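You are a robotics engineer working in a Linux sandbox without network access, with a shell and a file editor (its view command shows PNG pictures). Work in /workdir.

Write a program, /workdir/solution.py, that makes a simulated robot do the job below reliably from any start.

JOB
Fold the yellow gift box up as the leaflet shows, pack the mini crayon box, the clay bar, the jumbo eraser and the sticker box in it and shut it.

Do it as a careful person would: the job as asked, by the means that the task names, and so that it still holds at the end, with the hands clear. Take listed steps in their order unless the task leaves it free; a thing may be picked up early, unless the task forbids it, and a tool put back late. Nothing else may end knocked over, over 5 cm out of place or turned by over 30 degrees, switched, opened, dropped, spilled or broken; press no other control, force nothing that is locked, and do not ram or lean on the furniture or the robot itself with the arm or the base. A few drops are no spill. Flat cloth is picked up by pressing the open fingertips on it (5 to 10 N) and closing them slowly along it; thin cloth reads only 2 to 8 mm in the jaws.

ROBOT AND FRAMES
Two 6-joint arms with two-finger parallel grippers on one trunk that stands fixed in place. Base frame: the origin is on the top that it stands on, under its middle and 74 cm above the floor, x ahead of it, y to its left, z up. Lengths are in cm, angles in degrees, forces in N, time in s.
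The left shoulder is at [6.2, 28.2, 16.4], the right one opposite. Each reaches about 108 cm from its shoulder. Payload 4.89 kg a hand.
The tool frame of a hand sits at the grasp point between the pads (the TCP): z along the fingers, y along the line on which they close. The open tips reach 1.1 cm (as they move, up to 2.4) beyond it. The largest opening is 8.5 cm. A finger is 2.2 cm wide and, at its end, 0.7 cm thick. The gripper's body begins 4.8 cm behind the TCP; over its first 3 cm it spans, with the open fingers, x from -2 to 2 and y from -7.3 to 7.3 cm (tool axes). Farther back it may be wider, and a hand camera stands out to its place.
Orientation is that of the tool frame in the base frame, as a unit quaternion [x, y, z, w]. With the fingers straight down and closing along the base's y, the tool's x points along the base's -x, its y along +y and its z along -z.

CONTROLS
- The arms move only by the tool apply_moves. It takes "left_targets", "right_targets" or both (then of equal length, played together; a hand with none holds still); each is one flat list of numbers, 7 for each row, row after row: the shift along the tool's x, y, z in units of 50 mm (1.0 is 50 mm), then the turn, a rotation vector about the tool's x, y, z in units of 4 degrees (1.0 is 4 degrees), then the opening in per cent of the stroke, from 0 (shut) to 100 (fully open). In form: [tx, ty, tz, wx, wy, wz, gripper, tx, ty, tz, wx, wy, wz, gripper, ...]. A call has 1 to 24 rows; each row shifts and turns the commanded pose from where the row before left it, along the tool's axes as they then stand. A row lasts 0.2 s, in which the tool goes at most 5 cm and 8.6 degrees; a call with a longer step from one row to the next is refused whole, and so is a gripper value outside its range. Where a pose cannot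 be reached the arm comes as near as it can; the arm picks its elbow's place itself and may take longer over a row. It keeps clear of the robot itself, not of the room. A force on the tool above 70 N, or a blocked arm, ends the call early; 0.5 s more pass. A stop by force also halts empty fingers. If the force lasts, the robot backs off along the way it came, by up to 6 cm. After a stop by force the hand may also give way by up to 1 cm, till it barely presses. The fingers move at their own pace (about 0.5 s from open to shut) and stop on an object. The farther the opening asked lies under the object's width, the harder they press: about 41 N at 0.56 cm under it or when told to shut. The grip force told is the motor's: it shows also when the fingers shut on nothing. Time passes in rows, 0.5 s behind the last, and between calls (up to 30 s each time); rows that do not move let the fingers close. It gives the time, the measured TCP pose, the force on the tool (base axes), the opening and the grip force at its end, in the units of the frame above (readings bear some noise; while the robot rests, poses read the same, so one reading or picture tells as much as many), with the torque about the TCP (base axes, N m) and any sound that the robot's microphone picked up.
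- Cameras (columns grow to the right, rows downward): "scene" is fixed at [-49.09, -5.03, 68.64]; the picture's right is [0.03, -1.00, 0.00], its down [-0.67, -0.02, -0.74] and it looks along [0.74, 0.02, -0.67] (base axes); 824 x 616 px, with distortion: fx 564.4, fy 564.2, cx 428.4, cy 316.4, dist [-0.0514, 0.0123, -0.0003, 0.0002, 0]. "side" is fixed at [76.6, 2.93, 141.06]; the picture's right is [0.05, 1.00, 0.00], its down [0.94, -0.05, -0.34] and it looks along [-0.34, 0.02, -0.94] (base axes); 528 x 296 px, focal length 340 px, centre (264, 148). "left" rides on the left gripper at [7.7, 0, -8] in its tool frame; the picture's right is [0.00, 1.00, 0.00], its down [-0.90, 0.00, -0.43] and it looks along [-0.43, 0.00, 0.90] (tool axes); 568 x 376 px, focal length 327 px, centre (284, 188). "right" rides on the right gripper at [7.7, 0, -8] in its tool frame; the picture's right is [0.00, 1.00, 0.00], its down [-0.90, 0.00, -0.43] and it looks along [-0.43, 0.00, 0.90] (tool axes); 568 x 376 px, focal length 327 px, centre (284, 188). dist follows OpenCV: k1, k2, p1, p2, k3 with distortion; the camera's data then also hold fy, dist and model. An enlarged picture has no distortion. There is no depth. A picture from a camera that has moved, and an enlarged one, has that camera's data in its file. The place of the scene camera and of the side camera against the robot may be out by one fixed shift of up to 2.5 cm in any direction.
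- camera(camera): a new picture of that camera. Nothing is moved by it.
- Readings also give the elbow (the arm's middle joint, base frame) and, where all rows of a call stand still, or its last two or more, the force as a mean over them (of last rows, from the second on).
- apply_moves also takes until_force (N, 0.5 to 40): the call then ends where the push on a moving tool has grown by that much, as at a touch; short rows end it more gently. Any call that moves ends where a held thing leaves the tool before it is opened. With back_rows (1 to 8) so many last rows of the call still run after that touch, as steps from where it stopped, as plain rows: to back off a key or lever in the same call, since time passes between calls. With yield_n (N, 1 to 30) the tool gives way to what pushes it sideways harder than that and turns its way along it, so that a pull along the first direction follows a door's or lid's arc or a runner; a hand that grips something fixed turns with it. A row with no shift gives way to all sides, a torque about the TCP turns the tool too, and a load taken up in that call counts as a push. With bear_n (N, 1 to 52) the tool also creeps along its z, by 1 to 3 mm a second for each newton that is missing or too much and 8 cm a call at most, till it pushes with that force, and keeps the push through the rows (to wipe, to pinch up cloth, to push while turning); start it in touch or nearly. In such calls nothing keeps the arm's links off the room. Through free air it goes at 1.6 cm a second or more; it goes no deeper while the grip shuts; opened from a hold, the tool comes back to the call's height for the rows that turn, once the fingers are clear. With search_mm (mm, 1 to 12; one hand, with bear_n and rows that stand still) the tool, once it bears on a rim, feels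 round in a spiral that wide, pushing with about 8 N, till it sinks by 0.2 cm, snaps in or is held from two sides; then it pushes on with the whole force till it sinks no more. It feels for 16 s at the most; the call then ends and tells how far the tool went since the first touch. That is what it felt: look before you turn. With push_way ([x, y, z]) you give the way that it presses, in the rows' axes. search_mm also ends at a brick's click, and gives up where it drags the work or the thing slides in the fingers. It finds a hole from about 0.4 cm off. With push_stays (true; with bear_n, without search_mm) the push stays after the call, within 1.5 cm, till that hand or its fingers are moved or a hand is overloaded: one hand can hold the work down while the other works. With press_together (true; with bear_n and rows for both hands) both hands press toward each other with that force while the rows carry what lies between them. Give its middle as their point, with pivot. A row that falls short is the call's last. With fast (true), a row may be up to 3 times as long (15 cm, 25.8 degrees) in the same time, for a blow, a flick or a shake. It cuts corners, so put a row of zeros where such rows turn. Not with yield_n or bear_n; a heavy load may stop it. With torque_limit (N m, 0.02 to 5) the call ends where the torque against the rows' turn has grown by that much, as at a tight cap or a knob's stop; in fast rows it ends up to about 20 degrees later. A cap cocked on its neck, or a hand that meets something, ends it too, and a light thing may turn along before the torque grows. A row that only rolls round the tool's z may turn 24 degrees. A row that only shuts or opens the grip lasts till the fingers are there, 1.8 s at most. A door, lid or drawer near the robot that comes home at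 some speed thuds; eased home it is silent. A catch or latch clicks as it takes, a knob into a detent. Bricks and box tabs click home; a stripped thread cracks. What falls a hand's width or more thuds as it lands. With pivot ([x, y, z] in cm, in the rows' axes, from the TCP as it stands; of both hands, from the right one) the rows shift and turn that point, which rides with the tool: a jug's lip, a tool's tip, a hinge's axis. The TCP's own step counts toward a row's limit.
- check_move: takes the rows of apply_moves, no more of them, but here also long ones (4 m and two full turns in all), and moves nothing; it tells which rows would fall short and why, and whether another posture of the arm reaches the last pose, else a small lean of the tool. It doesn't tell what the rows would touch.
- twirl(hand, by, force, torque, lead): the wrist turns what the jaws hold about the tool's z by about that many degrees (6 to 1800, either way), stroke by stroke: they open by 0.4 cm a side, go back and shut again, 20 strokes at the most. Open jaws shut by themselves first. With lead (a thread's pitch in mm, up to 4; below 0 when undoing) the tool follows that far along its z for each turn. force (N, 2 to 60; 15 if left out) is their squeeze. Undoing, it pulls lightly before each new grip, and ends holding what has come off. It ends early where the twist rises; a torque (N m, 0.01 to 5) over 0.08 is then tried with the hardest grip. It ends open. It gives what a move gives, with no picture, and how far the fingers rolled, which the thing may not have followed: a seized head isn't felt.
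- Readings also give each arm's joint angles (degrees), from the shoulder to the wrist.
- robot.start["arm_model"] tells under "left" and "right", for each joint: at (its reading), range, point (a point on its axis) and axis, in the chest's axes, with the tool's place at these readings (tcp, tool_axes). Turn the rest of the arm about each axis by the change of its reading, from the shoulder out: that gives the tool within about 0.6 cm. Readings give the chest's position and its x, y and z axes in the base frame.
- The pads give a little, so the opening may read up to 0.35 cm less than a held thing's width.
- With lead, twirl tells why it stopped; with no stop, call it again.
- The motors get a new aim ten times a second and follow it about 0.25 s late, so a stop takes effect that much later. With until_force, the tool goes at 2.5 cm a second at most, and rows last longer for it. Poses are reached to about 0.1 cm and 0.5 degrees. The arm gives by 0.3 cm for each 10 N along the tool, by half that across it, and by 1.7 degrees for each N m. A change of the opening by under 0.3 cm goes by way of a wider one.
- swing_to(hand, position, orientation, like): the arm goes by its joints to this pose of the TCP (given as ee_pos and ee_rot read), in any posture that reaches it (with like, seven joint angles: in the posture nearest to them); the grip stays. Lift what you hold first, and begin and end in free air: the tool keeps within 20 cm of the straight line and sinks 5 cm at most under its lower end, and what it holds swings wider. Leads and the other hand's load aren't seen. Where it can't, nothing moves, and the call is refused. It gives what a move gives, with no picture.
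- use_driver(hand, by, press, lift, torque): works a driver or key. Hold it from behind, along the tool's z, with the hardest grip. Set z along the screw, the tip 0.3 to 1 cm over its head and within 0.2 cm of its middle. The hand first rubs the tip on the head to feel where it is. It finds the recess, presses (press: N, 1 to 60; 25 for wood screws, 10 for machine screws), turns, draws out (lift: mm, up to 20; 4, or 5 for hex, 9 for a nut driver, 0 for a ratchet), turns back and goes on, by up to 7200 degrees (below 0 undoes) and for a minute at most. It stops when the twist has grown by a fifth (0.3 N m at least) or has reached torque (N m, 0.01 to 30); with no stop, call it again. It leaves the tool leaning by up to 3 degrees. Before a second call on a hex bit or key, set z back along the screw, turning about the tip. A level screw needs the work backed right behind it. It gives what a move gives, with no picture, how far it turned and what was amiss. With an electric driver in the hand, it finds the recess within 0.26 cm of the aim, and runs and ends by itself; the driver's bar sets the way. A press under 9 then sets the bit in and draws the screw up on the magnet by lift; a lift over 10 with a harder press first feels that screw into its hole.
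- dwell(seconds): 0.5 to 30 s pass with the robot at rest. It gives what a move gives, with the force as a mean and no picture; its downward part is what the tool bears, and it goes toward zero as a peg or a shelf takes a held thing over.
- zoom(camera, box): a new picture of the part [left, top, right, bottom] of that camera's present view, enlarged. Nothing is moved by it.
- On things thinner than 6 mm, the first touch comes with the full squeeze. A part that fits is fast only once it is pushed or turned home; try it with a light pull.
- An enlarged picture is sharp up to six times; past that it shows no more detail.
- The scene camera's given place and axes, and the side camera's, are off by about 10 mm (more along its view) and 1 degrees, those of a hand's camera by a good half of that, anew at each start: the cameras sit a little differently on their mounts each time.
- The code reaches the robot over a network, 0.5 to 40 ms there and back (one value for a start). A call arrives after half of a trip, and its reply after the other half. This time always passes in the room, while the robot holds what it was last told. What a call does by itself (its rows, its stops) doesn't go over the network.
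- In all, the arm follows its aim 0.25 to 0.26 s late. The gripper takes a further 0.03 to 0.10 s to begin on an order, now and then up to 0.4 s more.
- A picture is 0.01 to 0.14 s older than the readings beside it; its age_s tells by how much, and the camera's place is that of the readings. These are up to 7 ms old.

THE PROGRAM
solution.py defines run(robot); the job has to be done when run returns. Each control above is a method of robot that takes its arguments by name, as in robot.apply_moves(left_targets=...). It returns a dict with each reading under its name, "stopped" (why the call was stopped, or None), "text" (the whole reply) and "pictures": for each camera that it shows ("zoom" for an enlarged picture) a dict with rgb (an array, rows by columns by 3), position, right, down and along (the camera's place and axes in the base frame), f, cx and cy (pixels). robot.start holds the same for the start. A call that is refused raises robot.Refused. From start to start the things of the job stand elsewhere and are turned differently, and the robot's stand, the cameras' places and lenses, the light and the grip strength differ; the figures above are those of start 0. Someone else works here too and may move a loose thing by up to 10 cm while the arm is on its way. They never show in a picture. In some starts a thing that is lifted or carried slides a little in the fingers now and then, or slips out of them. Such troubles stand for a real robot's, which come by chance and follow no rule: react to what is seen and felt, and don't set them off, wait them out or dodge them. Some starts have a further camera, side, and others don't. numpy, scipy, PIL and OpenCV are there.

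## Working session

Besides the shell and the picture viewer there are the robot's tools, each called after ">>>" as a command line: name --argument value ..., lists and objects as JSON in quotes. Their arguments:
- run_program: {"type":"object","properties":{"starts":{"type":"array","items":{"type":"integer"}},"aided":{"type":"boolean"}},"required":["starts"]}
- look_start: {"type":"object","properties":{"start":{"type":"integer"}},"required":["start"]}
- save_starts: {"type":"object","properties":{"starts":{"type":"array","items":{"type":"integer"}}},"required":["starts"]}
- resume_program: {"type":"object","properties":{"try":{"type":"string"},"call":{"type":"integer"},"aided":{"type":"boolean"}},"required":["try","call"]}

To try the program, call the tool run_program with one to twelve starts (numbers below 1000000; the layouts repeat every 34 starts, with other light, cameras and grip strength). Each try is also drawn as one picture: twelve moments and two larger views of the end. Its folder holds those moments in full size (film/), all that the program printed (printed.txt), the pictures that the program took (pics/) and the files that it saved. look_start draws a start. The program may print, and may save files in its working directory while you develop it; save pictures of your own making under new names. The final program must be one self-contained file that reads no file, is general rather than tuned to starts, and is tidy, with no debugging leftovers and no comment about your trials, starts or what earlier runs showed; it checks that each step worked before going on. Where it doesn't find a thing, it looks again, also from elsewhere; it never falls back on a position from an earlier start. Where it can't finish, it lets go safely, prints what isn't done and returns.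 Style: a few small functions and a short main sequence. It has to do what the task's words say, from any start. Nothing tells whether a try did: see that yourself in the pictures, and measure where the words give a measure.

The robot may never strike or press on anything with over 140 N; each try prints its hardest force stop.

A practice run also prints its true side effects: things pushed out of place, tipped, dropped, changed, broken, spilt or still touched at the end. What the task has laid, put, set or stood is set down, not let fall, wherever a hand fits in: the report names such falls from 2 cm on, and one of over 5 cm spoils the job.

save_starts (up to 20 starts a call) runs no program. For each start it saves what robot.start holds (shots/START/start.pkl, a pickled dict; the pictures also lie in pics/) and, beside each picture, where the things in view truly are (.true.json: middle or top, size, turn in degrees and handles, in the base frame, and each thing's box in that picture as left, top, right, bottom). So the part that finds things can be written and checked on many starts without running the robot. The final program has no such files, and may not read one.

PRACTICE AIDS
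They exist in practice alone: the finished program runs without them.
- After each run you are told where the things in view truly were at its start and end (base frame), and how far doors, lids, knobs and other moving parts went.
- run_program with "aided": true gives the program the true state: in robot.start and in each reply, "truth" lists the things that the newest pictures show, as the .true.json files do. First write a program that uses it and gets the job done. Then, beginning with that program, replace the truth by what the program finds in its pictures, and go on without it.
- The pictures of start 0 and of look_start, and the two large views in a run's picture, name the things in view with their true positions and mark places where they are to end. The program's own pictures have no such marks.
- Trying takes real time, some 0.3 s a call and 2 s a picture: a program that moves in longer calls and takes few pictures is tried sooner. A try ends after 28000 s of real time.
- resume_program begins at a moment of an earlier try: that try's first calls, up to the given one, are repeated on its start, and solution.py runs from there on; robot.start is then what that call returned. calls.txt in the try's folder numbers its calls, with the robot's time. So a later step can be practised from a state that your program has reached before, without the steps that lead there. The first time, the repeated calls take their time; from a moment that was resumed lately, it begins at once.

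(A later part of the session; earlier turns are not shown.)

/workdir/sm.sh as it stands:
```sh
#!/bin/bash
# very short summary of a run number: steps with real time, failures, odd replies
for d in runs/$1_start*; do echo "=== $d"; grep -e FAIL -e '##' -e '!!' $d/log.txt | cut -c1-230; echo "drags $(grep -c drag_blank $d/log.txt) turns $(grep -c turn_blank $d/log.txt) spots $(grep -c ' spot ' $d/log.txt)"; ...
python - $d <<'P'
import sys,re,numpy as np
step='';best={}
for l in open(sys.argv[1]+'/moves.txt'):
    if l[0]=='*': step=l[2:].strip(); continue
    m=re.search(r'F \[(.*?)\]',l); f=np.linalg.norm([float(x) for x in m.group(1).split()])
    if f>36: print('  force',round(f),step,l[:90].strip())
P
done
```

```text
truly, parts that move: yellow gift box right front ear turns from 90 (shut) to 0 (open) degrees: -0 at the start, -60.3 to 142.9 on the way, 89.6 at the end; yellow gift box inner wall turns from 90 (shut) to 0 (open) degrees: 0 at the start, -2.8 to 111.2 on the way, 87.9 at the end; yellow gift box wall top turns from 90 (shut) to 0 (open) degrees: -0 at the start, -0 to 97.5 on the way, 91.2 at the end; yellow gift box front wall turns from 90 (shut) to 0 (open) degrees: -0 at the start, -0.1 to 90.6 on the way, 89.4 at the end; yellow gift box right side turns from 90 (shut) to 0 (open) degrees: 0 at the start, 0 to 155.2 on the way, 89.9 at the end; yellow gift box left front ear turns from 90 (shut) to 0 (open) degrees: -0 at the start, -40.9 to 141.4 on the way, 89.6 at the end; yellow gift box left side turns from 90 (shut) to 0 (open) degrees: 0 at the start, 0 to 149.8 on the way, 89.8 at the end; yellow gift box left back ear turns from 90 (shut) to 0 (open) degrees: 0 at the start, -40.8 to 151.8 on the way, 87.4 at the end
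Trouble: a finger lands beside the mini crayon box on something.
Trouble: a finger lands beside the mini crayon box on something.
Trouble: a finger lands beside the mini crayon box on something.
Trouble: a finger lands beside the mini crayon box on something.
Not done: pack the mini crayon box, pack the clay bar, pack the jumbo eraser, pack the sticker box, shut the lid, push the box aside, slide the tray back.

start 10: the program ran to its end; ended at 152 s after 106 calls; force stops 0; side effects: kit tray was pushed out of place; picture: runs/069_start10/film.png
truly, at the start (base frame, cm): yellow gift box middle [7.6, 17.4, 0.2], turned 174.0 degrees; mini crayon box middle [33.1, -0.1, 1.3], turned 116.0 degrees; yellow gift box inside top [7.6, 17.2, 0.3], turned 174.0 degrees; clay bar middle [29.1, 8.0, 1.3], turned 116.0 degrees; jumbo eraser middle [40.0, 3.3, 1.2], turned 116.0 degrees; sticker box middle [36.0, 11.4, 1.3], turned 116.0 degrees; blue goods tray middle [34.4, 5.6, 0.6], turned 116.0 degrees; yellow gift box left back ear middle [17.6, 6.7, 0.2], turned to 0.0 degrees (shut 90.0, open 0.0); yellow gift box left side middle [18.6, 16.2, 0.2], turned to 0.0 degrees (shut 90.0, open 0.0); yellow gift box left lid wing middle [15.6, -2.5, 0.2], turned to 0.0 degrees (shut 90.0, open 0.0); yellow gift box left front ear middle [19.6, 25.9, 0.2], turned to -0.0 degrees (shut 90.0, open 0.0)
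truly, at the end (base frame, cm): yellow gift box middle [26.5, 16.3, 0.2], turned 157.0 degrees; mini crayon box middle [37.6, -31.7, 1.3], turned -176.0 degrees; yellow gift box inside top [26.4, 16.1, 0.3], turned 157.0 degrees; clay bar middle [28.6, -32.3, 1.3], turned -176.0 degrees; jumbo eraser middle [37.0, -23.9, 1.2], turned -176.0 degrees; sticker box middle [28.0, -24.6, 1.3], turned -176.0 degrees; yellow gift box left front ear middle [40.4, 21.0, 0.3], turned to 0.1 degrees (shut 90.0, open 0.0); yellow gift box inner wall middle [32.3, 30.1, 0.1], turned to 0.1 degrees (shut 90.0, open 0.0); yellow gift box wall top middle [31.2, 27.6, 0.2], turned to 0.0 degrees (shut 90.0, open 0.0); yellow gift box front wall middle [30.2, 25.1, 0.2], turned to -0.5 degrees (shut 90.0, open 0.0); yellow gift box left side middle [36.7, 12.0, 0.2], turned to 1.3 degrees (shut 90.0, open 0.0); blue goods tray middle [32.8, -28.2, 0.6], turned -176.0 degrees; yellow gift box right front ear middle [20.0, 29.5, 0.2], turned to 0.1 degrees (shut 90.0, open 0.0); yellow gift box left back ear middle [33.0, 3.2, 0.2], turned to 0.2 degrees (shut 90.0, open 0.0); yellow gift box right side middle [16.3, 20.6, 0.2], turned to 0.2 degrees (shut 90.0, open 0.0); yellow gift box back wall middle [22.8, 7.4, 0.2], turned to 0.2 degrees (shut 90.0, open 0.0)
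truly, parts that move: yellow gift box left back ear turns from 90 (shut) to 0 (open) degrees: 0 at the start, 0 to 0.2 on the way, 0.2 at the end; yellow gift box left side turns from 90 (shut) to 0 (open) degrees: 0 at the start, 0 to 1.8 on the way, 1.3 at the end; yellow gift box left lid wing turns from 90 (shut) to 0 (open) degrees: 0 at the start, 0 to 0.6 on the way, 0.6 at the end; yellow gift box left front ear turns from 90 (shut) to 0 (open) degrees: -0 at the start, -0 to 0.1 on the way, 0.1 at the end; yellow gift box inner wall turns from 90 (shut) to 0 (open) degrees: 0 at the start, 0 to 0.1 on the way, 0.1 at the end; yellow gift box wall top turns from 90 (shut) to 0 (open) degrees: -0 at the start, -0 to 0.7 on the way, 0 at the end; yellow gift box front wall turns from 90 (shut) to 0 (open) degrees: -0 at the start, -4.6 to -0 on the way, -0.5 at the end; yellow gift box lid turns from 90 (shut) to 0 (open) degrees: 0 at the start, 0 to 0 on the way, 0 at the end
Trouble: the left hand did not come to bear on the card.
Trouble: the left hand did not come to bear on the card.
Trouble: the left hand did not come to bear on the card.
Trouble: the left hand did not come to bear on the card.
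Not done: lay out the flat box, raise the right side wall, raise the left side wall, fold in the front ears, raise the front wall, lock the inner wall, fold in the back ears, crease the back wall, fold the right flap of the lid, fold the left flap of the lid, fold the tuck, tip the box back, pack the mini crayon box, pack the clay bar, pack the jumbo eraser, pack the sticker box, shut the lid, push the box aside, slide the tray back.

start 7: the program ran to its end; ended at 954 s after 486 calls; force stops 0; side effects: none; picture: runs/069_start7/film.png
truly, at the start (base frame, cm): yellow gift box middle [4.9, 23.0, 0.2], turned 141.0 degrees; mini crayon box middle [25.7, -12.5, 1.3], turned 90.0 degrees; yellow gift box inside top [4.8, 22.9, 0.3], turned 141.0 degrees; clay bar middle [25.6, -3.5, 1.3], turned 90.0 degrees; jumbo eraser middle [33.4, -12.5, 1.2], turned 90.0 degrees; sticker box middle [33.3, -3.5, 1.3], turned 90.0 degrees; blue goods tray middle [29.3, -8.0, 0.6], turned 90.0 degrees
truly, at the end (base frame, cm): yellow gift box middle [15.2, 14.4, 0.2], turned 63.0 degrees; mini crayon box middle [13.1, 17.2, 1.2], turned 68.0 degrees; yellow gift box inside top [15.0, 14.4, 0.3], turned 63.0 degrees; clay bar middle [10.7, 12.6, 1.2], turned 62.0 degrees; jumbo eraser middle [18.9, 15.5, 1.1], turned 62.0 degrees; sticker box middle [15.9, 10.5, 1.2], turned 63.0 degrees; yellow gift box right side middle [19.1, 22.0, 2.6], turned to 90.5 degrees (shut 90.0, open 0.0); yellow gift box right lid wing middle [18.5, 21.8, 3.1], turned to 91.3 degrees (shut 90.0, open 0.0); yellow gift box wall top middle [21.3, 11.2, 5.0], turned to 88.8 degrees (shut 90.0, open 0.0); yellow gift box front wall middle [21.6, 11.1, 2.6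], turned to 89.4 degrees (shut 90.0, open 0.0); yellow gift box inner wall middle [20.9, 11.4, 2.6], turned to 90.3 degrees (shut 90.0, open 0.0); yellow gift box lid flap middle [20.5, 11.6, 2.8], turned to 86.4 degrees (shut 90.0, open 0.0); yellow gift box lid middle [14.5, 14.7, 4.9], turned to 93.2 degrees (shut 90.0, open 0.0); yellow gift box right back ear middle [11.8, 22.8, 2.5], turned to 89.4 degrees (shut 90.0, open 0.0); yellow gift box left front ear middle [18.6, 6.1, 2.6], turned to 89.6 degrees (shut 90.0, open 0.0); blue goods tray middle [29.4, -8.2, 0.6], turned 90.0 degrees
truly, parts that move: yellow gift box left front ear turns from 90 (shut) to 0 (open) degrees: -0 at the start, -51.6 to 141.7 on the way, 89.6 at the end; yellow gift box inner wall turns from 90 (shut) to 0 (open) degrees: 0 at the start, -1.9 to 110.2 on the way, 90.3 at the end; yellow gift box wall top turns from 90 (shut) to 0 (open) degrees: -0 at the start, -0 to 97.4 on the way, 88.8 at the end; yellow gift box front wall turns from 90 (shut) to 0 (open) degrees: -0 at the start, -0.7 to 90.5 on the way, 89.4 at the end; yellow gift box left side turns from 90 (shut) to 0 (open) degrees: 0 at the start, 0 to 152.6 on the way, 90 at the end; yellow gift box left back ear turns from 90 (shut) to 0 (open) degrees: 0 at the start, -51.5 to 154.9 on the way, 89.4 at the end; yellow gift box left lid wing turns from 90 (shut) to 0 (open) degrees: 0 at the start, 0 to 158.5 on the way, 92.7 at the end; yellow gift box back wall turns from 90 (shut) to 0 (open) degrees: -0 at the start, -1.1 to 87.4 on the way, 87.4 at the end
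Trouble: the right arm cannot reach its pose.
The box is folded, packed and shut.

start 4: the program ran to its end; ended at 170 s after 117 calls; force stops 0; side effects: kit tray was pushed out of place; picture: runs/069_start4/film.png
truly, at the start (base frame, cm): yellow gift box middle [12.1, 16.3, 0.2], turned 169.0 degrees; mini crayon box middle [25.4, -14.0, 1.3], turned 62.0 degrees; yellow gift box inside top [12.1, 16.2, 0.3], turned 169.0 degrees; clay bar middle [29.7, -6.1, 1.3], turned 62.0 degrees; jumbo eraser middle [32.2, -17.7, 1.2], turned 62.0 degrees; sticker box middle [36.5, -9.8, 1.3], turned 62.0 degrees; blue goods tray middle [30.8, -11.8, 0.6], turned 62.0 degrees
truly, at the end (base frame, cm): yellow gift box middle [32.4, 15.0, 0.2], turned 143.0 degrees; mini crayon box middle [28.3, -24.9, 1.3], turned 4.0 degrees; yellow gift box inside top [32.3, 14.9, 0.3], turned 143.0 degrees; clay bar middle [37.2, -24.2, 1.3], turned 4.0 degrees; jumbo eraser middle [28.8, -32.6, 1.2], turned 4.0 degrees; sticker box middle [37.8, -31.9, 1.3], turned 4.0 degrees; yellow gift box inner wall middle [41.6, 26.9, -0.1], turned to -1.2 degrees (shut 90.0, open 0.0); yellow gift box wall top middle [39.9, 24.8, 0.0], turned to -1.1 degrees (shut 90.0, open 0.0); yellow gift box front wall middle [38.3, 22.6, 0.1], turned to -1.2 degrees (shut 90.0, open 0.0); yellow gift box left front ear middle [47.1, 16.0, 0.2], turned to -0.1 degrees (shut 90.0, open 0.0); yellow gift box right front ear middle [29.6, 29.5, 0.2], turned to -0.1 degrees (shut 90.0, open 0.0); yellow gift box left side middle [41.2, 8.3, 0.2], turned to 0.4 degrees (shut 90.0, open 0.0); blue goods tray middle [33.0, -28.3, 0.6], turned 4.0 degrees; yellow gift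 box right side middle [23.7, 21.8, 0.2], turned to -0.1 degrees (shut 90.0, open 0.0); yellow gift box back wall middle [26.6, 7.4, 0.2], turned to -0.2 degrees (shut 90.0, open 0.0); yellow gift box left back ear middle [35.4, 0.8, 0.2], turned to -0.1 degrees (shut 90.0, open 0.0)
truly, parts that move: yellow gift box left front ear turns from 90 (shut) to 0 (open) degrees: -0 at the start, -0.1 to 0.1 on the way, -0.1 at the end; yellow gift box left side turns from 90 (shut) to 0 (open) degrees: 0 at the start, 0 to 1.6 on the way, 0.4 at the end; yellow gift box inner wall turns from 90 (shut) to 0 (open) degrees: 0 at the start, -2.3 to 0.1 on the way, -1.2 at the end; yellow gift box wall top turns from 90 (shut) to 0 (open) degrees: -0 at the start, -2.7 to 0.7 on the way, -1.1 at the end; yellow gift box front wall turns from 90 (shut) to 0 (open) degrees: -0 at the start, -5.6 to -0 on the way, -1.2 at the end; yellow gift box left back ear turns from 90 (shut) to 0 (open) degrees: 0 at the start, -0.1 to 0.1 on the way, -0.1 at the end; yellow gift box left lid wing turns from 90 (shut) to 0 (open) degrees: 0 at the start, 0 to 0.5 on the way, 0.5 at the end; yellow gift box lid flap turns from 90 (shut) to 0 (open) degrees: 0 at the start, 0 to 0 on the way, 0 at the end
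Trouble: the left hand did not come to bear on the card.
Trouble: the left hand did not come to bear on the card.
Trouble: the left hand did not come to bear on the card.
Trouble: the left hand did not come to bear on the card.
Not done: lay out the flat box, raise the right side wall, raise the left side wall, fold in the front ears, raise the front wall, lock the inner wall, fold in the back ears, crease the back wall, fold the right flap of the lid, fold the left flap of the lid, fold the tuck, tip the box back, pack the mini crayon box, pack the clay bar, pack the jumbo eraser, pack the sticker box, shut the lid, push the box aside, slide the tray back.

start 0: the program ran to its end; ended at 859 s after 436 calls; force stops 0; side effects: none; picture: runs/069_start0/film.png
truly, at the start (base frame, cm): yellow gift box middle [23.7, 21.0, 0.2], turned 111.0 degrees; mini crayon box middle [53.6, -15.7, 1.3], turned -178.0 degrees; yellow gift box inside top [23.5, 21.0, 0.3], turned 111.0 degrees; clay bar middle [44.6, -16.0, 1.3], turned -178.0 degrees; jumbo eraser middle [53.3, -8.0, 1.2], turned -178.0 degrees; sticker box middle [44.3, -8.3, 1.3], turned -178.0 degrees; yellow gift box inner wall middle [37.7, 26.3, 0.2], turned to -0.0 degrees (shut 90.0, open 0.0); yellow gift box wall top middle [35.2, 25.4, 0.2], turned to -0.0 degrees (shut 90.0, open 0.0); yellow gift box front wall middle [32.6, 24.4, 0.2], turned to -0.0 degrees (shut 90.0, open 0.0); yellow gift box left front ear middle [36.7, 14.1, 0.2], turned to -0.0 degrees (shut 90.0, open 0.0); blue goods tray middle [48.9, -12.2, 0.6], turned -178.0 degrees; yellow gift box right front ear middle [28.9, 34.8, 0.2], turned to -0.0 degrees (shut 90.0, open 0.0)
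truly, at the end (base frame, cm): yellow gift box middle [25.3, 8.3, 0.2], turned 62.0 degrees; mini crayon box middle [23.7, 11.7, 1.2], turned -117.0 degrees; yellow gift box inside top [25.2, 8.4, 0.3], turned 62.0 degrees; clay bar middle [21.0, 6.5, 1.2], turned 62.0 degrees; jumbo eraser middle [29.1, 9.6, 1.1], turned -118.0 degrees; sticker box middle [26.2, 4.5, 1.2], turned -119.0 degrees; yellow gift box right lid wing middle [28.9, 15.8, 3.2], turned to 89.0 degrees (shut 90.0, open 0.0); yellow gift box right side middle [29.4, 15.9, 2.6], turned to 90.4 degrees (shut 90.0, open 0.0); yellow gift box right front ear middle [34.1, 10.1, 2.5], turned to 89.6 degrees (shut 90.0, open 0.0); yellow gift box right back ear middle [22.1, 16.8, 2.5], turned to 89.4 degrees (shut 90.0, open 0.0); yellow gift box wall top middle [31.4, 5.1, 5.0], turned to 88.2 degrees (shut 90.0, open 0.0); yellow gift box lid middle [24.7, 8.7, 5.0], turned to 92.5 degrees (shut 90.0, open 0.0); yellow gift box lid flap middle [30.6, 5.5, 3.0], turned to 87.1 degrees (shut 90.0, open 0.0); yellow gift box inner wall middle [31.0, 5.2, 2.6], turned to 90.9 degrees (shut 90.0, open 0.0); yellow gift box front wall middle [31.7, 4.9, 2.6], turned to 89.4 degrees (shut 90.0, open 0.0); yellow gift box back wall middle [18.9, 11.8, 2.6], turned to 87.3 degrees (shut 90.0, open 0.0)
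truly, parts that move: yellow gift box inner wall turns from 90 (shut) to 0 (open) degrees: -0 at the start, -3.7 to 110.6 on the way, 90.9 at the end; yellow gift box wall top turns from 90 (shut) to 0 (open) degrees: -0 at the start, -0 to 97.3 on the way, 88.2 at the end; yellow gift box front wall turns from 90 (shut) to 0 (open) degrees: -0 at the start, -0.1 to 90.5 on the way, 89.4 at the end; yellow gift box left front ear turns from 90 (shut) to 0 (open) degrees: -0 at the start, -48 to 140 on the way, 89.6 at the end; yellow gift box right front ear turns from 90 (shut) to 0 (open) degrees: -0 at the start, -55 to 139.8 on the way, 89.6 at the end; yellow gift box right side turns from 90 (shut) to 0 (open) degrees: 0 at the start, 0 to 153.6 on the way, 90.4 at the end; yellow gift box left side turns from 90 (shut) to 0 (open) degrees: 0 at the start, 0 to 151.6 on the way, 89.8 at the end; yellow gift box back wall turns from 90 (shut) to 0 (open) degrees: -0 at the start, -0.9 to 87.4 on the way, 87.3 at the end
The box is folded, packed and shut.

start 17: the program ran to its end; ended at 153 s after 106 calls; force stops 0; side effects: kit tray was pushed out of place; picture: runs/069_start17/film.png
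truly, at the start (base frame, cm): yellow gift box middle [8.2, 17.5, 0.2], turned 173.0 degrees; mini crayon box middle [40.3, -7.2, 1.3], turned 131.0 degrees; yellow gift box inside top [8.2, 17.3, 0.3], turned 173.0 degrees; clay bar middle [34.4, -0.4, 1.3], turned 131.0 degrees; jumbo eraser middle [46.1, -2.2, 1.2], turned 131.0 degrees; sticker box middle [40.2, 4.6, 1.3], turned 131.0 degrees; blue goods tray middle [40.2, -1.4, 0.6], turned 131.0 degrees
truly, at the end (base frame, cm): yellow gift box middle [26.9, 16.5, 0.2], turned 157.0 degrees; mini crayon box middle [37.8, -31.6, 1.3], turned -176.0 degrees; yellow gift box inside top [26.8, 16.3, 0.3], turned 157.0 degrees; clay bar middle [28.8, -32.2, 1.3], turned -176.0 degrees; jumbo eraser middle [37.2, -24.0, 1.2], turned -176.0 degrees; sticker box middle [28.2, -24.5, 1.3], turned -176.0 degrees; yellow gift box left front ear middle [40.9, 21.1, 0.2], turned to 0.1 degrees (shut 90.0, open 0.0); yellow gift box inner wall middle [32.8, 30.3, 0.2], turned to 0.0 degrees (shut 90.0, open 0.0); yellow gift box wall top middle [31.8, 27.8, 0.2], turned to 0.2 degrees (shut 90.0, open 0.0); yellow gift box front wall middle [30.7, 25.3, 0.2], turned to -0.0 degrees (shut 90.0, open 0.0); yellow gift box left side middle [37.1, 12.1, 0.2], turned to 1.3 degrees (shut 90.0, open 0.0); blue goods tray middle [33.0, -28.2, 0.6], turned -176.0 degrees; yellow gift box right front ear middle [20.6, 29.8, 0.2], turned to 0.1 degrees (shut 90.0, open 0.0); yellow gift box left back ear middle [33.3, 3.4, 0.2], turned to 0.0 degrees (shut 90.0, open 0.0); yellow gift box right side middle [16.7, 20.9, 0.2], turned to 0.1 degrees (shut 90.0, open 0.0); yellow gift box back wall middle [23.1, 7.7, 0.2], turned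 to -0.0 degrees (shut 90.0, open 0.0)
truly, parts that move: yellow gift box left front ear turns from 90 (shut) to 0 (open) degrees: -0 at the start, -0 to 0.1 on the way, 0.1 at the end; yellow gift box left side turns from 90 (shut) to 0 (open) degrees: 0 at the start, 0 to 1.6 on the way, 1.3 at the end; yellow gift box inner wall turns from 90 (shut) to 0 (open) degrees: 0 at the start, 0 to 0 on the way, 0 at the end; yellow gift box wall top turns from 90 (shut) to 0 (open) degrees: -0 at the start, -0 to 0.6 on the way, 0.2 at the end; yellow gift box front wall turns from 90 (shut) to 0 (open) degrees: -0 at the start, -4.3 to 0.1 on the way, -0 at the end; yellow gift box left back ear turns from 90 (shut) to 0 (open) degrees: 0 at the start, 0 to 0.1 on the way, 0 at the end; yellow gift box left lid wing turns from 90 (shut) to 0 (open) degrees: 0 at the start, 0 to 0.8 on the way, 0.8 at the end; yellow gift box lid turns from 90 (shut) to 0 (open) degrees: 0 at the start, 0 to 0 on the way, 0 at the end
Trouble: the left hand did not come to bear on the card.
Trouble: the left hand did not come to bear on the card.
Trouble: the left hand did not come to bear on the card.
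Trouble: the left hand did not come to bear on the card.
Not done: lay out the flat box, raise the right side wall, raise the left side wall, fold in the front ears, raise the front wall, lock the inner wall, fold in the back ears, crease the back wall, fold the right flap of the lid, fold the left flap of the lid, fold the tuck, tip the box back, pack the mini crayon box, pack the clay bar, pack the jumbo eraser, pack the sticker box, shut the lid, push the box aside, slide the tray back.
```

```bash
cd /workdir && ./sm.sh 069 2>&1 | cut -c1-210; python lf3.py runs/069_start*
```

```text
=== runs/069_start0
  !! 188 t352 ['heard: click, click']
drags 3 turns 0 spots 8
 find 406 shut box [45.54 -1.92  3.96] err [-0.06 -0.02] -0.0 B=87 F=89 I=91 Lbe=89 Lfe=90 Lw=90 Ls=90 Lid=92 Tk=87 T=88 
 sees [-0.14]  B=87 F=89 I=91 Lbe=89 Lfe=90 Lw=90 Ls=90 Lid=92 Tk=87 T=88
=== runs/069_start10
FAIL ['place_blank:567', 'drag_blank:527', 'hold:225', 'need:27'] Trouble('the left hand did not come to bear on the card')
## fail [26.7, 16.4, 2.3] 67.0 12 F=-4 Ls=2
FAIL ['place_blank:567', 'drag_blank:527', 'hold:225', 'need:27'] Trouble('the left hand did not come to bear on the card')
## fail [26.7, 16.4, 2.1] 67.0 11 F=-5 Ls=2
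FAIL ['place_blank:567', 'drag_blank:527', 'hold:225', 'need:27'] Trouble('the left hand did not come to bear on the card')
## fail [26.7, 16.4, 2.1] 67.0 11 F=-4 Ls=2
FAIL ['place_blank:567', 'drag_blank:527', 'hold:225', 'need:27'] Trouble('the left hand did not come to bear on the card')
## fail [26.6, 16.4, 2.1] 67.0 11 F=-4 Ls=2
drags 10 turns 0 spots 0
=== runs/069_start17
FAIL ['place_blank:567', 'drag_blank:527', 'hold:225', 'need:27'] Trouble('the left hand did not come to bear on the card')
## fail [27.2, 16.6, 1.9] 67.0 10 F=-4 Ls=2
FAIL ['place_blank:567', 'drag_blank:527', 'hold:225', 'need:27'] Trouble('the left hand did not come to bear on the card')
## fail [27.2, 16.6, 1.9] 67.0 10 F=-4
FAIL ['place_blank:567', 'drag_blank:527', 'hold:225', 'need:27'] Trouble('the left hand did not come to bear on the card')
## fail [27.1, 16.7, 2.0] 66.0 11 F=-4
FAIL ['place_blank:567', 'drag_blank:527', 'hold:225', 'need:27'] Trouble('the left hand did not come to bear on the card')
## fail [27.1, 16.6, 2.0] 66.0 10 F=-4
drags 10 turns 0 spots 0
=== runs/069_start18
  !! 187 t356 ['heard: click, click']
  !! 362 t720 ["right hand out of reach, approached as far as the arm can: row 3 (row 3: the arm would meet the robot's body; short by 0.5 cm and 0.0 degrees)"]
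FAIL ['pack:846', 'carry:832', 'shift:157', 'follow:147', 'need:27'] Trouble('the right arm cannot reach its pose')
## fail [45.8, -0.6, 0.2] -3.0 0 B=38 Lbe=89 Lw=94 Ls=90 Rbe=90 Rfe=90 Rw=94 Rs=90
  !! 377 t739 ["right hand out of reach, approached as far as the arm can: row 3 (row 3: the arm would meet the robot's body; short by 0.5 cm and 0.0 degrees)"]
FAIL ['pack:846', 'carry:832', 'shift:157', 'follow:147', 'need:27'] Trouble('the right arm cannot reach its pose')
## fail [45.8, -0.6, 0.2] -3.0 0 B=38 Lbe=89 Lw=94 Ls=90 Rbe=90 Rfe=90 Rw=94 Rs=90
  !! 392 t756 ["right hand out of reach, approached as far as the arm can: row 3 (row 3: the arm would meet the robot's body; short by 0.7 cm and 0.0 degrees)"]
FAIL ['pack:846', 'carry:832', 'shift:157', 'follow:147', 'need:27'] Trouble('the right arm cannot reach its pose')
## fail [45.8, -0.6, 0.2] -3.0 0 B=38 Lbe=89 Lw=94 Ls=90 Rbe=90 Rfe=90 Rw=94 Rs=90
  !! 407 t773 ["right hand out of reach, approached as far as the arm can: row 3 (row 3: the arm would meet the robot's body; short by 0.7 cm and 0.0 degrees)"]
FAIL ['pack:846', 'carry:832', 'shift:157', 'follow:147', 'need:27'] Trouble('the right arm cannot reach its pose')
## fail [45.8, -0.6, 0.2] -3.0 0 B=38 Lbe=89 Lw=94 Ls=90 Rbe=90 Rfe=90 Rw=94 Rs=90
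drags 3 turns 0 spots 8
=== runs/069_start19
  !! 177 t338 ['heard: click, click']
  !! 350 t705 ["right hand out of reach, approached as far as the arm can: row 3 (row 3: the arm would meet the robot's body; short by 1.0 cm and 0.0 degrees)"]
FAIL ['pack:846', 'carry:832', 'shift:157', 'follow:147', 'need:27'] Trouble('the right arm cannot reach its pose')
## fail [45.7, -0.3, 0.2] -6.0 0 B=38 Lbe=88 Lw=93 Ls=90 Rbe=91 Rfe=90 Rw=93 Rs=90
  !! 365 t722 ["right hand out of reach, approached as far as the arm can: row 3 (row 3: the arm would meet the robot's body; short by 1.1 cm and 0.0 degrees)"]
FAIL ['pack:846', 'carry:832', 'shift:157', 'follow:147', 'need:27'] Trouble('the right arm cannot reach its pose')
## fail [45.7, -0.3, 0.2] -6.0 0 B=38 Lbe=88 Lw=93 Ls=90 Rbe=91 Rfe=90 Rw=93 Rs=90
  !! 380 t739 ["right hand out of reach, approached as far as the arm can: row 3 (row 3: the arm would meet the robot's body; short by 1.0 cm and 0.0 degrees)"]
FAIL ['pack:846', 'carry:832', 'shift:157', 'follow:147', 'need:27'] Trouble('the right arm cannot reach its pose')
## fail [45.7, -0.3, 0.2] -6.0 0 B=38 Lbe=88 Lw=93 Ls=90 Rbe=91 Rfe=90 Rw=93 Rs=90
  !! 395 t756 ["right hand out of reach, approached as far as the arm can: row 2 (row 2: the arm would meet the robot's body; short by 0.5 cm and 0.0 degrees)"]
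FAIL ['pack:846', 'carry:832', 'shift:157', 'follow:147', 'need:27'] Trouble('the right arm cannot reach its pose')
## fail [45.7, -0.3, 0.2] -6.0 0 B=38 Lbe=88 Lw=93 Ls=90 Rbe=91 Rfe=90 Rw=93 Rs=90
drags 2 turns 0 spots 8
=== runs/069_start20
  !! 220 t421 ['heard: click, click']
  !! 379 t762 ["right hand out of reach, approached as far as the arm can: row 3 (row 3: the arm would meet the robot's body; short by 0.7 cm and 0.0 degrees)"]
FAIL ['pack:846', 'carry:832', 'shift:157', 'follow:147', 'need:27'] Trouble('the right arm cannot reach its pose')
## fail [45.5, -1.8, 0.2] 4.0 0 B=38 Lbe=89 Lw=94 Ls=90 Tk=57 Rbe=91 Rw=91 Rs=90
drags 5 turns 1 spots 9
 find 453 shut box [45.36 -1.81  3.94] err [-0.04 -0.01] -0.1 B=87 F=89 I=89 Lbe=89 Lfe=90 Lw=93 Ls=90 Lid=92 Tk=87 T=90 
 sees [-0.1]  B=87 F=89 I=89 Lbe=89 Lfe=90 Lw=93 Ls=90 Lid=92 Tk=87 T=90
=== runs/069_start21
  !! 213 t398 ['heard: click, click']
  !! 405 t782 ["right hand out of reach, approached as far as the arm can: row 3 (row 3: the arm would meet the robot's body; short by 0.8 cm and 0.0 degrees)"]
FAIL ['pack:846', 'carry:832', 'shift:157', 'follow:147', 'need:27'] Trouble('the right arm cannot reach its pose')
## fail [45.9, 0.0, 0.2] -5.0 0 B=39 Lbe=88 Lw=91 Ls=91 Rbe=90 Rfe=90 Rw=92 Rs=90
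  !! 420 t801 ["right hand out of reach, approached as far as the arm can: row 3 (row 3: the arm would meet the robot's body; short by 0.8 cm and 0.0 degrees)"]
FAIL ['pack:846', 'carry:832', 'shift:157', 'follow:147', 'need:27'] Trouble('the right arm cannot reach its pose')
## fail [45.9, 0.0, 0.2] -5.0 0 B=39 Lbe=88 Lw=91 Ls=91 Rbe=90 Rfe=90 Rw=92 Rs=90
  !! 435 t818 ["right hand out of reach, approached as far as the arm can: row 3 (row 3: the arm would meet the robot's body; short by 0.5 cm and 0.0 degrees)"]
FAIL ['pack:846', 'carry:832', 'shift:157', 'follow:147', 'need:27'] Trouble('the right arm cannot reach its pose')
## fail [45.9, 0.0, 0.2] -5.0 0 B=39 Lbe=88 Lw=91 Ls=91 Rbe=90 Rfe=90 Rw=92 Rs=90
  !! 450 t836 ["right hand out of reach, approached as far as the arm can: row 3 (row 3: the arm would meet the robot's body; short by 0.8 cm and 0.0 degrees)"]
FAIL ['pack:846', 'carry:832', 'shift:157', 'follow:147', 'need:27'] Trouble('the right arm cannot reach its pose')
## fail [45.9, 0.0, 0.2] -5.0 0 B=39 Lbe=88 Lw=91 Ls=91 Rbe=90 Rfe=90 Rw=92 Rs=90
drags 4 turns 1 spots 14
=== runs/069_start29
  !! 220 t410 ['heard: click, click']
FAIL ['pack:846', 'carry:832', 'need:27'] Trouble('a finger lands beside the mini crayon box on something')
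## fail [45.5, -1.8, 0.2] 4.0 0 B=38 Lbe=87 Lfe=90 Lw=92 Ls=90 Tk=58 Rbe=89 Rs=90
FAIL ['pack:846', 'carry:832', 'need:27'] Trouble('a finger lands beside the mini crayon box on something')
## fail [45.5, -1.8, 0.2] 4.0 0 B=38 Lbe=87 Lfe=90 Lw=92 Ls=90 Tk=58 Rbe=89 Rs=90
FAIL ['pack:846', 'carry:832', 'need:27'] Trouble('a finger lands beside the mini crayon box on something')
## fail [45.5, -1.8, 0.2] 4.0 0 B=38 Lbe=87 Lfe=90 Lw=92 Ls=90 Tk=58 Rbe=89 Rs=90
FAIL ['pack:846', 'carry:832', 'need:27'] Trouble('a finger lands beside the mini crayon box on something')
## fail [45.5, -1.8, 0.2] 4.0 0 B=38 Lbe=87 Lfe=90 Lw=92 Ls=90 Tk=58 Rbe=89 Rs=90
drags 5 turns 1 spots 4
=== runs/069_start32
  !! 212 t401 ['heard: click, click']
drags 3 turns 2 spots 8
 find 435 shut box [45.4  -1.43  4.41] err [-0.19  0.18] 0.4 B=87 F=89 I=90 Lbe=89 Lfe=90 Lw=91 Ls=90 Lid=94 Tk=86 T=89 
 sees [-0.15]  B=87 F=89 I=90 Lbe=89 Lfe=90 Lw=91 Ls=90 Lid=94 Tk=86 T=89
=== runs/069_start4
FAIL ['place_blank:567', 'drag_blank:527', 'hold:225', 'need:27'] Trouble('the left hand did not come to bear on the card')
## fail [32.4, 15.2, 2.4] 52.0 19 
FAIL ['place_blank:567', 'drag_blank:527', 'hold:225', 'need:27'] Trouble('the left hand did not come to bear on the card')
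## fail [32.4, 15.2, 2.4] 52.0 19 
FAIL ['place_blank:567', 'drag_blank:527', 'hold:225', 'need:27'] Trouble('the left hand did not come to bear on the card')
## fail [32.7, 15.3, 2.3] 52.0 20 
FAIL ['place_blank:567', 'drag_blank:527', 'hold:225', 'need:27'] Trouble('the left hand did not come to bear on the card')
## fail [32.7, 15.4, 2.4] 52.0 21 
drags 11 turns 0 spots 0
=== runs/069_start5
  !! 190 t367 ['heard: click, click']
  !! 364 t736 ["right hand out of reach, approached as far as the arm can: row 3 (row 3: the arm would meet the robot's body; short by 0.4 cm and 0.0 degrees)"]
FAIL ['pack:846', 'carry:832', 'shift:157', 'follow:147', 'need:27'] Trouble('the right arm cannot reach its pose')
## fail [45.9, -0.5, 0.2] -5.0 0 B=39 Lbe=91 Lw=92 Ls=90 Rbe=89 Rfe=90 Rw=92 Rs=90
  !! 379 t754 ["right hand out of reach, approached as far as the arm can: row 3 (row 3: the arm would meet the robot's body; short by 0.5 cm and 0.0 degrees)"]
FAIL ['pack:846', 'carry:832', 'shift:157', 'follow:147', 'need:27'] Trouble('the right arm cannot reach its pose')
## fail [45.9, -0.5, 0.2] -5.0 0 B=39 Lbe=91 Lw=92 Ls=90 Rbe=89 Rfe=90 Rw=92 Rs=90
  !! 394 t771 ["right hand out of reach, approached as far as the arm can: row 3 (row 3: the arm would meet the robot's body; short by 1.0 cm and 0.0 degrees)"]
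FAIL ['pack:846', 'carry:832', 'shift:157', 'follow:147', 'need:27'] Trouble('the right arm cannot reach its pose')
## fail [45.9, -0.5, 0.2] -5.0 0 B=39 Lbe=91 Lw=92 Ls=90 Rbe=89 Rfe=90 Rw=92 Rs=90
drags 3 turns 0 spots 11
 find 453 shut box [45.9  -0.57 -5.77] err [ 0.   -0.07] -0.8 B=87 F=89 I=88 Lbe=89 Lfe=90 Lw=91 Ls=90 Lid=93 Tk=87 T=91 
 sees [-0.1]  B=87 F=89 I=88 Lbe=89 Lfe=90 Lw=91 Ls=90 Lid=93 Tk=87 T=91
=== runs/069_start7
  !! 221 t418 ['heard: click, click']
  !! 395 t783 ["right hand out of reach, approached as far as the arm can: row 3 (row 3: the arm would meet the robot's body; short by 0.5 cm and 0.0 degrees)"]
FAIL ['pack:846', 'carry:832', 'shift:157', 'follow:147', 'need:27'] Trouble('the right arm cannot reach its pose')
## fail [45.3, -0.8, 0.2] -2.0 0 B=38 Lbe=89 Lw=94 Ls=90 Tk=58 Rbe=90 Rw=92 Rs=90
drags 5 turns 1 spots 9
 find 454 shut box [45.24 -0.8  -1.86] err [-0.06 -0.  ] 0.1 B=87 F=89 I=90 Lbe=89 Lfe=90 Lw=93 Ls=90 Lid=93 Tk=86 T=89 
 sees [-0.11]  B=87 F=89 I=90 Lbe=89 Lfe=90 Lw=93 Ls=90 Lid=93 Tk=86 T=89
runs/069_start0 0.0/0 0.3/0
runs/069_start10 0.0/0 0.2/-0
runs/069_start17 0.0/0 0.0/0
runs/069_start18 0.0/0 2.3/-6
runs/069_start19 0.0/0 0.4/-1
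runs/069_start20 0.0/0 4.2/-10
runs/069_start21 0.0/0 5.7/-8
runs/069_start29 0.0/0 2.5/-6
runs/069_start32 0.0/0 1.7/-5
runs/069_start4 0.0/0 3.2/-4
runs/069_start5 0.0/0 4.5/-9
runs/069_start7 0.0/0 0.0/0
```

```bash
cd /workdir && sed -n '/tip the box back/,$p' runs/069_start21/log.txt | cut -c1-200 | head -40; sed -n '/tip the box back/,$p' runs/069_start21/moves.txt | cut -c1-150 | head -70
```

```text
* tip the box back @ 336 700s
 sees [-0.15]  F=89 I=90 Lbe=88 Lfe=90 Lw=90 Ls=91 Tk=58 Rfe=90 Rs=90 T=89
take_side_wall @ 339 702s
 find 351 open box [45.42 -1.85  4.43] err [ 0.02 -0.06] -0.6 B=39 F=89 I=90 Lbe=88 Lfe=90 Lw=90 Ls=91 Tk=58 T=89 
  q1 [29.9, 29.8]
* pack the mini crayon box @ 351 720s
 spot 354 mini crayon box [ 28.22 -24.74  93.18] err [ 0.06 -0.02] -0.8
 find 366 open box [45.84  0.14 -5.21] err [0.03 0.14] -0.2 F=89 I=90 Lbe=88 Lfe=90 Lw=91 Ls=91 Tk=58 Rw=92 Rs=90 T=89 
 spot 366 mini crayon box [42.13  0.15  4.4 ] err [-0.07 -0.05] -0.6
  q1 [32.1, -2.2]
* pack the clay bar @ 366 743s
 spot 369 clay bar [ 37.36 -24.21  93.81] err [-0.02 -0.16] -0.2
 find 381 open box [45.86  0.   -5.04] err [-0.04 -0.  ] -0.0 F=89 I=90 Lbe=88 Lfe=90 Lw=91 Ls=91 Tk=58 Rw=92 T=89 
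 spot 381 clay bar None 
 spot 384 clay bar None 
 spot 387 clay bar None 
 spot 390 clay bar None 
 spot 393 clay bar None 
 spot 396 clay bar None 
 spot 399 clay bar [ 42.66  -4.59 176.99] err [-0.53 -0.54] 68.0
  q1 [30.3, -2.2]
* pack the jumbo eraser @ 399 786s
 spot 402 jumbo eraser [ 28.72 -32.52  93.58] err [-0.02 -0.02] -0.4
  !! 405 t782 ["right hand out of reach, approached as far as the arm can: row 3 (row 3: the arm would meet the robot's body; short by 0.8 cm and 0.0 degrees)"]
FAIL ['pack:846', 'carry:832', 'shift:157', 'follow:147', 'need:27'] Trouble('the right arm cannot reach its pose')
## fail [45.9, 0.0, 0.2] -5.0 0 B=39 Lbe=88 Lw=91 Ls=91 Rbe=90 Rfe=90 Rw=92 Rs=90
 find 414 open box [45.85  0.04 -4.99] err [-0.05  0.04] 0.0 F=89 I=90 Lbe=88 Lfe=90 Lw=91 Ls=91 Tk=58 Rw=92 T=89 
* pack the jumbo eraser @ 414 802s
 spot 417 jumbo eraser [ 28.72 -32.57  93.37] err [-0.07 -0.01] -0.6
  !! 420 t801 ["right hand out of reach, approached as far as the arm can: row 3 (row 3: the arm would meet the robot's body; short by 0.8 cm and 0.0 degrees)"]
FAIL ['pack:846', 'carry:832', 'shift:157', 'follow:147', 'need:27'] Trouble('the right arm cannot reach its pose')
## fail [45.9, 0.0, 0.2] -5.0 0 B=39 Lbe=88 Lw=91 Ls=91 Rbe=90 Rfe=90 Rw=92 Rs=90
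 find 429 open box [45.86  0.05 -4.96] err [-0.05  0.04] 0.0 F=89 I=90 Lbe=88 Lfe=90 Lw=91 Ls=91 Tk=58 Rw=92 T=89 
* pack the jumbo eraser @ 429 819s
 spot 432 jumbo eraser [ 28.72 -32.57  93.01] err [-0.07 -0.02] -1.0
  !! 435 t818 ["right hand out of reach, approached as far as the arm can: row 3 (row 3: the arm would meet the robot's body; short by 0.5 cm and 0.0 degrees)"]
FAIL ['pack:846', 'carry:832', 'shift:157', 'follow:147', 'need:27'] Trouble('the right arm cannot reach its pose')
## fail [45.9, 0.0, 0.2] -5.0 0 B=39 Lbe=88 Lw=91 Ls=91 Rbe=90 Rfe=90 Rw=92 Rs=90
 find 444 open box [45.85  0.03 -5.02] err [-0.05  0.02] -0.0 F=89 I=90 Lbe=88 Lfe=90 Lw=91 Ls=91 Tk=58 Rw=92 T=89 
* pack the jumbo eraser @ 444 836s
* tip the box back
337 t674 r 1 tip [-18.24  -3.91  28.14] F [0.1 0.6 1.1] gap 0.0 
340 t677 r 7 tip [ -8.54 -31.67  27.67] F [-0.2 -0.2  0.7] gap 0.0 
341 t681 l 16 tip [-2.49  8.39 15.74] F [ 0.5 -0.5  0.1] gap 3.4 
342 t682 l 5 tip [-2.38  8.75  6.51] F [0.5 0.3 0.6] gap 3.4 
343 t683 l 2 tip [-2.46  8.61  6.44] F [ 1.1 -0.2  0.2] gap 0.26 
344 t685 l 8 tip [0.51 8.8  2.24] F [1.1 0.5 6.9] gap 0.26 
345 t687 l 2 tip [0.57 8.8  2.31] F [ 0.1  0.2 -0.1] gap 3.41 
346 t688 l 2 tip [ 5.04  8.85 10.  ] F [-0.2 -0.6  0.6] gap 3.41 
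347 t689 l 2 tip [ 4.89  8.69 16.85] F [ 0.7 -0.4 -0.9] gap 3.41 
348 t692 l 16 tip [ 1.78 31.89 19.5 ] F [ 0.  -1.   0.1] gap 0.02 
349 t696 r 13 tip [-0.01 -7.76 26.87] F [0.6 0.4 0. ] gap 0.0 
* pack the mini crayon box
352 t700 r 12 tip [ -9.57 -25.82  21.85] F [ 1.   0.  -0.8] gap 0.0 
355 t704 r 13 tip [-18.94 -21.25  17.66] F [ 0.1 -0.1 -0.4] gap 6.69 
356 t706 r 9 tip [-18.78 -21.42   4.5 ] F [-0.6  0.3 -0.6] gap 6.69 
357 t708 r 3 tip [-18.76 -21.42   1.44] F [-0.4  0.3 -0.8] gap 6.69 
358 t709 r 2 tip [-18.76 -21.54   0.98] F [-0.1  0.2  1.2] gap 4.5 
359 t710 r 3 tip [-18.75 -21.59   6.84] F [-0.4  0.2  0.1] gap 4.5 
360 t713 r 13 tip [-2.9   2.3   6.87] F [-0.4  0.1 -0.5] gap 4.5 
361 t716 r 13 tip [-2.99  2.27  0.88] F [0.7 0.1 0.4] gap 4.5 stopped in row 13 (right hand): the force on the tool changed by as much as was asked; t
362 t718 r 2 tip [-2.94  2.27  1.09] F [0.2 0.4 0.6] gap 5.54 
363 t719 r 4 tip [-2.68  2.14 17.12] F [-0.2  0.4 -1. ] gap 5.54 
364 t722 r 13 tip [-0.31 -7.73 26.55] F [-1.  -1.3 -0.3] gap 0.0 
* pack the clay bar
367 t726 r 12 tip [ -5.91 -28.85  21.96] F [ 0.5  0.1 -0.8] gap 0.0 
370 t730 r 12 tip [ -5.97 -25.25  17.52] F [-0.1 -0.1 -0.8] gap 5.39 
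371 t732 r 9 tip [ -6.17 -25.04   4.19] F [0.  0.6 0.5] gap 5.39 
372 t734 r 3 tip [ -6.09 -25.05   1.19] F [-0.9 -0.7  0.1] gap 5.39 
373 t736 r 2 tip [ -6.1  -24.97   0.89] F [0.4 0.5 1. ] gap 3.21 
374 t737 r 3 tip [ -6.2  -25.16   6.68] F [ 0.8 -0.7 -0.6] gap 3.21 
375 t740 r 12 tip [-3.27 -3.39  6.89] F [-0.   0.5 -0.5] gap 3.21 
376 t743 r 13 tip [-3.25 -3.48  2.55] F [ 0.4 -0.7  1.2] gap 3.21 stopped in row 11 (right hand): the force on the tool changed by as much as was aske
377 t744 r 2 tip [-3.22 -3.49  2.64] F [ 0.  -0.3 -1. ] gap 4.2 
378 t745 r 4 tip [-3.44 -3.28 17.01] F [-0.1  0.6 -0.8] gap 4.2 
379 t748 r 13 tip [ 0.25 -7.94 26.74] F [-0.  -0.6 -0.1] gap 0.0 
382 t753 r 14 tip [ 4.73  0.46 22.12] F [ 0.4  1.  -0.4] gap 0.0 
385 t756 r 8 tip [ -5.36 -29.01  21.89] F [-0.2 -0.4  0. ] gap 0.0 
388 t760 r 8 tip [11.12  1.04 21.96] F [ 0.7 -1.3 -0.8] gap 0.0 
391 t764 r 8 tip [  0.82 -28.2   22.18] F [-0.9 -0.1 -0.3] gap 0.0 
394 t768 r 8 tip [ 5.31  4.34 22.38] F [-0.1 -0.5  0.9] gap 0.0 
397 t772 r 7 tip [ -5.75 -22.92  21.93] F [ 0.3 -0.5  0.1] gap 0.0 
* pack the jumbo eraser
400 t774 r 2 tip [ -5.71 -28.8   21.95] F [0.9 0.6 1. ] gap 0.0 
403 t778 r 12 tip [-13.93 -33.94  17.36] F [-0.9  0.2  0.7] gap 4.78 
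404 t780 r 9 tip [-14.13 -33.97   4.18] F [0.9 0.3 1.3] gap 4.78 
405 t782 r 3 tip [-14.28 -33.91   1.94] F [-1.   0.8  0.6] gap 4.78 
409 t783 l 1 tip [-4.06 30.04 22.17] F [0.2 0.1 0.5] gap 0.02 
410 t784 r 5 tip [-14.27 -34.25  22.09] F [ 0.3  0.  -0.6] gap 4.78 
411 t785 l 1 tip [-4.41 29.84 19.45] F [-0.6  0.7 -1.9] gap 0.02 
412 t788 r 7 tip [-0.35 -7.68 26.92] F [ 0.  -0.3 -0.6] gap 0.03 
* pack the jumbo eraser
415 t793 r 14 tip [ -4.97 -28.94  22.04] F [-0.3 -0.3  0. ] gap 0.03 
418 t796 r 12 tip [-14.11 -34.07  17.21] F [-0.2  0.2 -0.4] gap 4.81 
419 t799 r 9 tip [-14.41 -34.05   4.35] F [ 0.4  0.3 -0.2] gap 4.81 
420 t801 r 3 tip [-14.39 -34.03   2.02] F [-0.2 -0.  -0.7] gap 4.81 
424 t802 l 1 tip [-4.57 29.44 22.12] F [ 0.2  0.5 -0.4] gap 0.02 
425 t804 r 5 tip [-14.4  -34.    21.91] F [-0.3  1.1 -1.1] gap 4.81 
426 t804 l 1 tip [-4.24 29.68 19.61] F [ 0.6 -1.1  0.2] gap 0.02 
427 t806 r 7 tip [-0.05 -7.71 26.75] F [0.  0.7 1.2] gap 0.03 
* pack the jumbo eraser
430 t811 r 14 tip [ -5.27 -28.96  21.86] F [-0.7  0.6 -0.9] gap 0.03 
433 t815 r 12 tip [-14.31 -34.16  17.44] F [ 0.4  0.  -0.5] gap 4.76 
434 t817 r 9 tip [-14.15 -34.     4.4 ] F [0.8 0.6 0.3] gap 4.76 
435 t818 r 3 tip [-14.04 -34.1    1.84] F [0.4 0.  0.2] gap 4.76 
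439 t819 l 1 tip [-4.21 29.48 21.95] F [ 0.1 -0.7  0.4] gap 0.02 
440 t821 r 5 tip [-14.32 -33.85  22.29] F [ 0.7 -0.  -0.1] gap 4.76 
441 t822 l 1 tip [-4.59 29.78 19.54] F [ 0.5 -0.4  0. ] gap 0.02 
442 t824 r 7 tip [-0.04 -7.97 26.84] F [ 0.1  0.9 -0.7] gap 0.0 
* pack the jumbo eraser
```

```bash
cd /workdir && python lf3.py runs/068_start*; for s in 21 5 20; do grep -e '^\*' -e q1 runs/069_start$s/log.txt | paste - - | cut -c1-90 | awk '{printf "%s | ", $0} END {print ""}' | sed 's/@ [0-9]* [0-9]*s//g; s/\t//g'; done; python mont.py runs/069_start21 2>/dev/null; ls runs/069_start21/pics | grep -e zoom -e scene; cat mont.py
```

```text
runs/068_start12 0.0/0 0.0/-0 0.0/0 0.1/-0 0.8/-2 1.6/-3 2.1/-5 2.7/-6 3.3/-7 3.6/-9 3.9/-10
runs/068_start18 0.0/0 0.7/-2 1.9/-5 2.6/-7 3.5/-9 4.2/-10 4.8/-12 5.9/-14 7.7/-16 8.2/-18 8.5/-19
runs/068_start20 
runs/068_start21 0.0/0 2.8/-5 4.5/-8 5.2/-11 5.9/-12 6.1/-13 6.3/-12 10.7/-10 14.0/-16? 17.4/-22? 20.8/-28?
runs/068_start32 0.0/0 0.0/-0 1.6/-4 2.3/-6 3.1/-7 4.0/-9 4.6/-11 5.5/-13 6.1/-15 6.4/-16 6.8/-18
runs/068_start5 0.0/0 2.6/-6 4.1/-9 4.7/-11 5.4/-13 6.0/-14 6.5/-16 6.9/-17 7.3/-18 7.5/-19 7.6/-19
* find the tray   q1 [30.3, -2.3] | * slide the tray aside   q1 [26.8, 55.5] | * lay out the flat box   q1 [30.5, 38.7] | * raise the right side wall   q1 [23.3, 25.3] | * raise the left side wall   q1 [24.2, 26.9] | * fold in the front ears   q1 [32.4, 42.8] | * raise the front wall   q1 [32.2, 37.1] | * lock the inner wall   q1 [31.9, 33.3] | * fold in the back ears   q1 [20.9, 54.3] | * crease the back wall   q1 [29.2, 59.9] | * fold the right flap of the lid   q1 [30.9, 40.5] | * fold the left flap of the lid   q1 [29.9, 41.6] | * fold the tuck   q1 [29.9, 62.3] | * tip the box back   q1 [29.9, 29.8] | * pack the mini crayon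 box   q1 [32.1, -2.2] | * pack the clay bar   q1 [30.3, -2.2] | * pack the jumbo eraser * pack the jumbo eraser  | * pack the jumbo eraser * pack the jumbo eraser  | 
* find the tray   q1 [30.1, -2.3] | * slide the tray aside   q1 [29.8, 55.3] | * lay out the flat box   q1 [30.3, 43.4] | * raise the right side wall   q1 [24.6, 24.3] | * raise the left side wall   q1 [25.4, 26.2] | * fold in the front ears   q1 [32.4, 41.4] | * raise the front wall   q1 [32.4, 36.2] | * lock the inner wall   q1 [32.5, 32.4] | * fold in the back ears   q1 [22.7, 54.0] | * crease the back wall   q1 [28.7, 60.1] | * fold the right flap of the lid   q1 [30.8, 40.3] | * fold the left flap of the lid   q1 [29.8, 41.5] | * fold the tuck   q1 [30.1, 62.5] | * tip the box back   q1 [30.0, 29.8] | * pack the mini crayon box   q1 [31.4, -1.8] | * pack the clay bar   q1 [27.4, -1.8] | * pack the jumbo eraser * pack the jumbo eraser  | * pack the jumbo eraser * pack the jumbo eraser  |   q1 [29.2, -2.0]* pack the sticker box  |   q1 [25.0, -2.0]* shut the lid  |   q1 [29.8, 55.1]* push the box aside  |   q1 [30.1, 36.2]* slide the tray back  |   q1 [29.8, 55.5] | 
* find the tray   q1 [30.2, -2.1] | * slide the tray aside   q1 [30.1, 55.5] | * lay out the flat box   q1 [30.7, 43.1] | * raise the right side wall   q1 [22.8, 25.3] | * raise the left side wall   q1 [23.8, 26.9] | * fold in the front ears   q1 [32.3, 42.8] | * raise the front wall   q1 [32.1, 36.9] | * lock the inner wall   q1 [32.2, 33.2] | * fold in the back ears   q1 [20.9, 54.5] | * crease the back wall   q1 [28.8, 60.0] | * fold the right flap of the lid   q1 [31.0, 40.6] | * fold the left flap of the lid   q1 [30.0, 41.2] | * fold the tuck   q1 [30.3, 62.5] | * tip the box back   q1 [29.9, 29.6] | * pack the mini crayon box   q1 [31.9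, -2.0] | * pack the clay bar * pack the clay bar  |   q1 [27.0, -1.8]* pack the jumbo eraser  |   q1 [30.2, -1.8]* pack the sticker box  |   q1 [25.4, -1.8]* shut the lid  |   q1 [29.9, 62.1]* push the box aside  |   q1 [30.2, 37.5]* slide the tray back  |   q1 [29.9, 55.5] | 
000_scene.json
000_scene.png
001_zoom.json
001_zoom.png
457_scene.json
457_scene.png
472_scene.json
472_scene.png
487_scene.json
487_scene.png
502_scene.json
502_scene.png
512_zoom.json
512_zoom.png
513_scene.json
513_scene.png
import sys
from PIL import Image
d=sys.argv[1]; a=[Image.open(f'runs/{d}/pics/{n}.png').convert('RGB') for n in sys.argv[2:]]
a=[i.resize((int(i.width*376/i.height),376)) for i in a]
n=3; rows=[a[i:i+n] for i in range(0,len(a),n)]
im=Image.new('RGB',(max(sum(i.width for i in r) for r in rows),376*len(rows)))
for k,r in enumerate(rows):
    x=0
    for i in r: im.paste(i,(x,376*k)); x+=i.width
im.save('/tmp/a.png')
```

```bash
cd /workdir && python mont.py 069_start21 000_scene 513_scene 001_zoom 512_zoom
```

```text
(no output)
```

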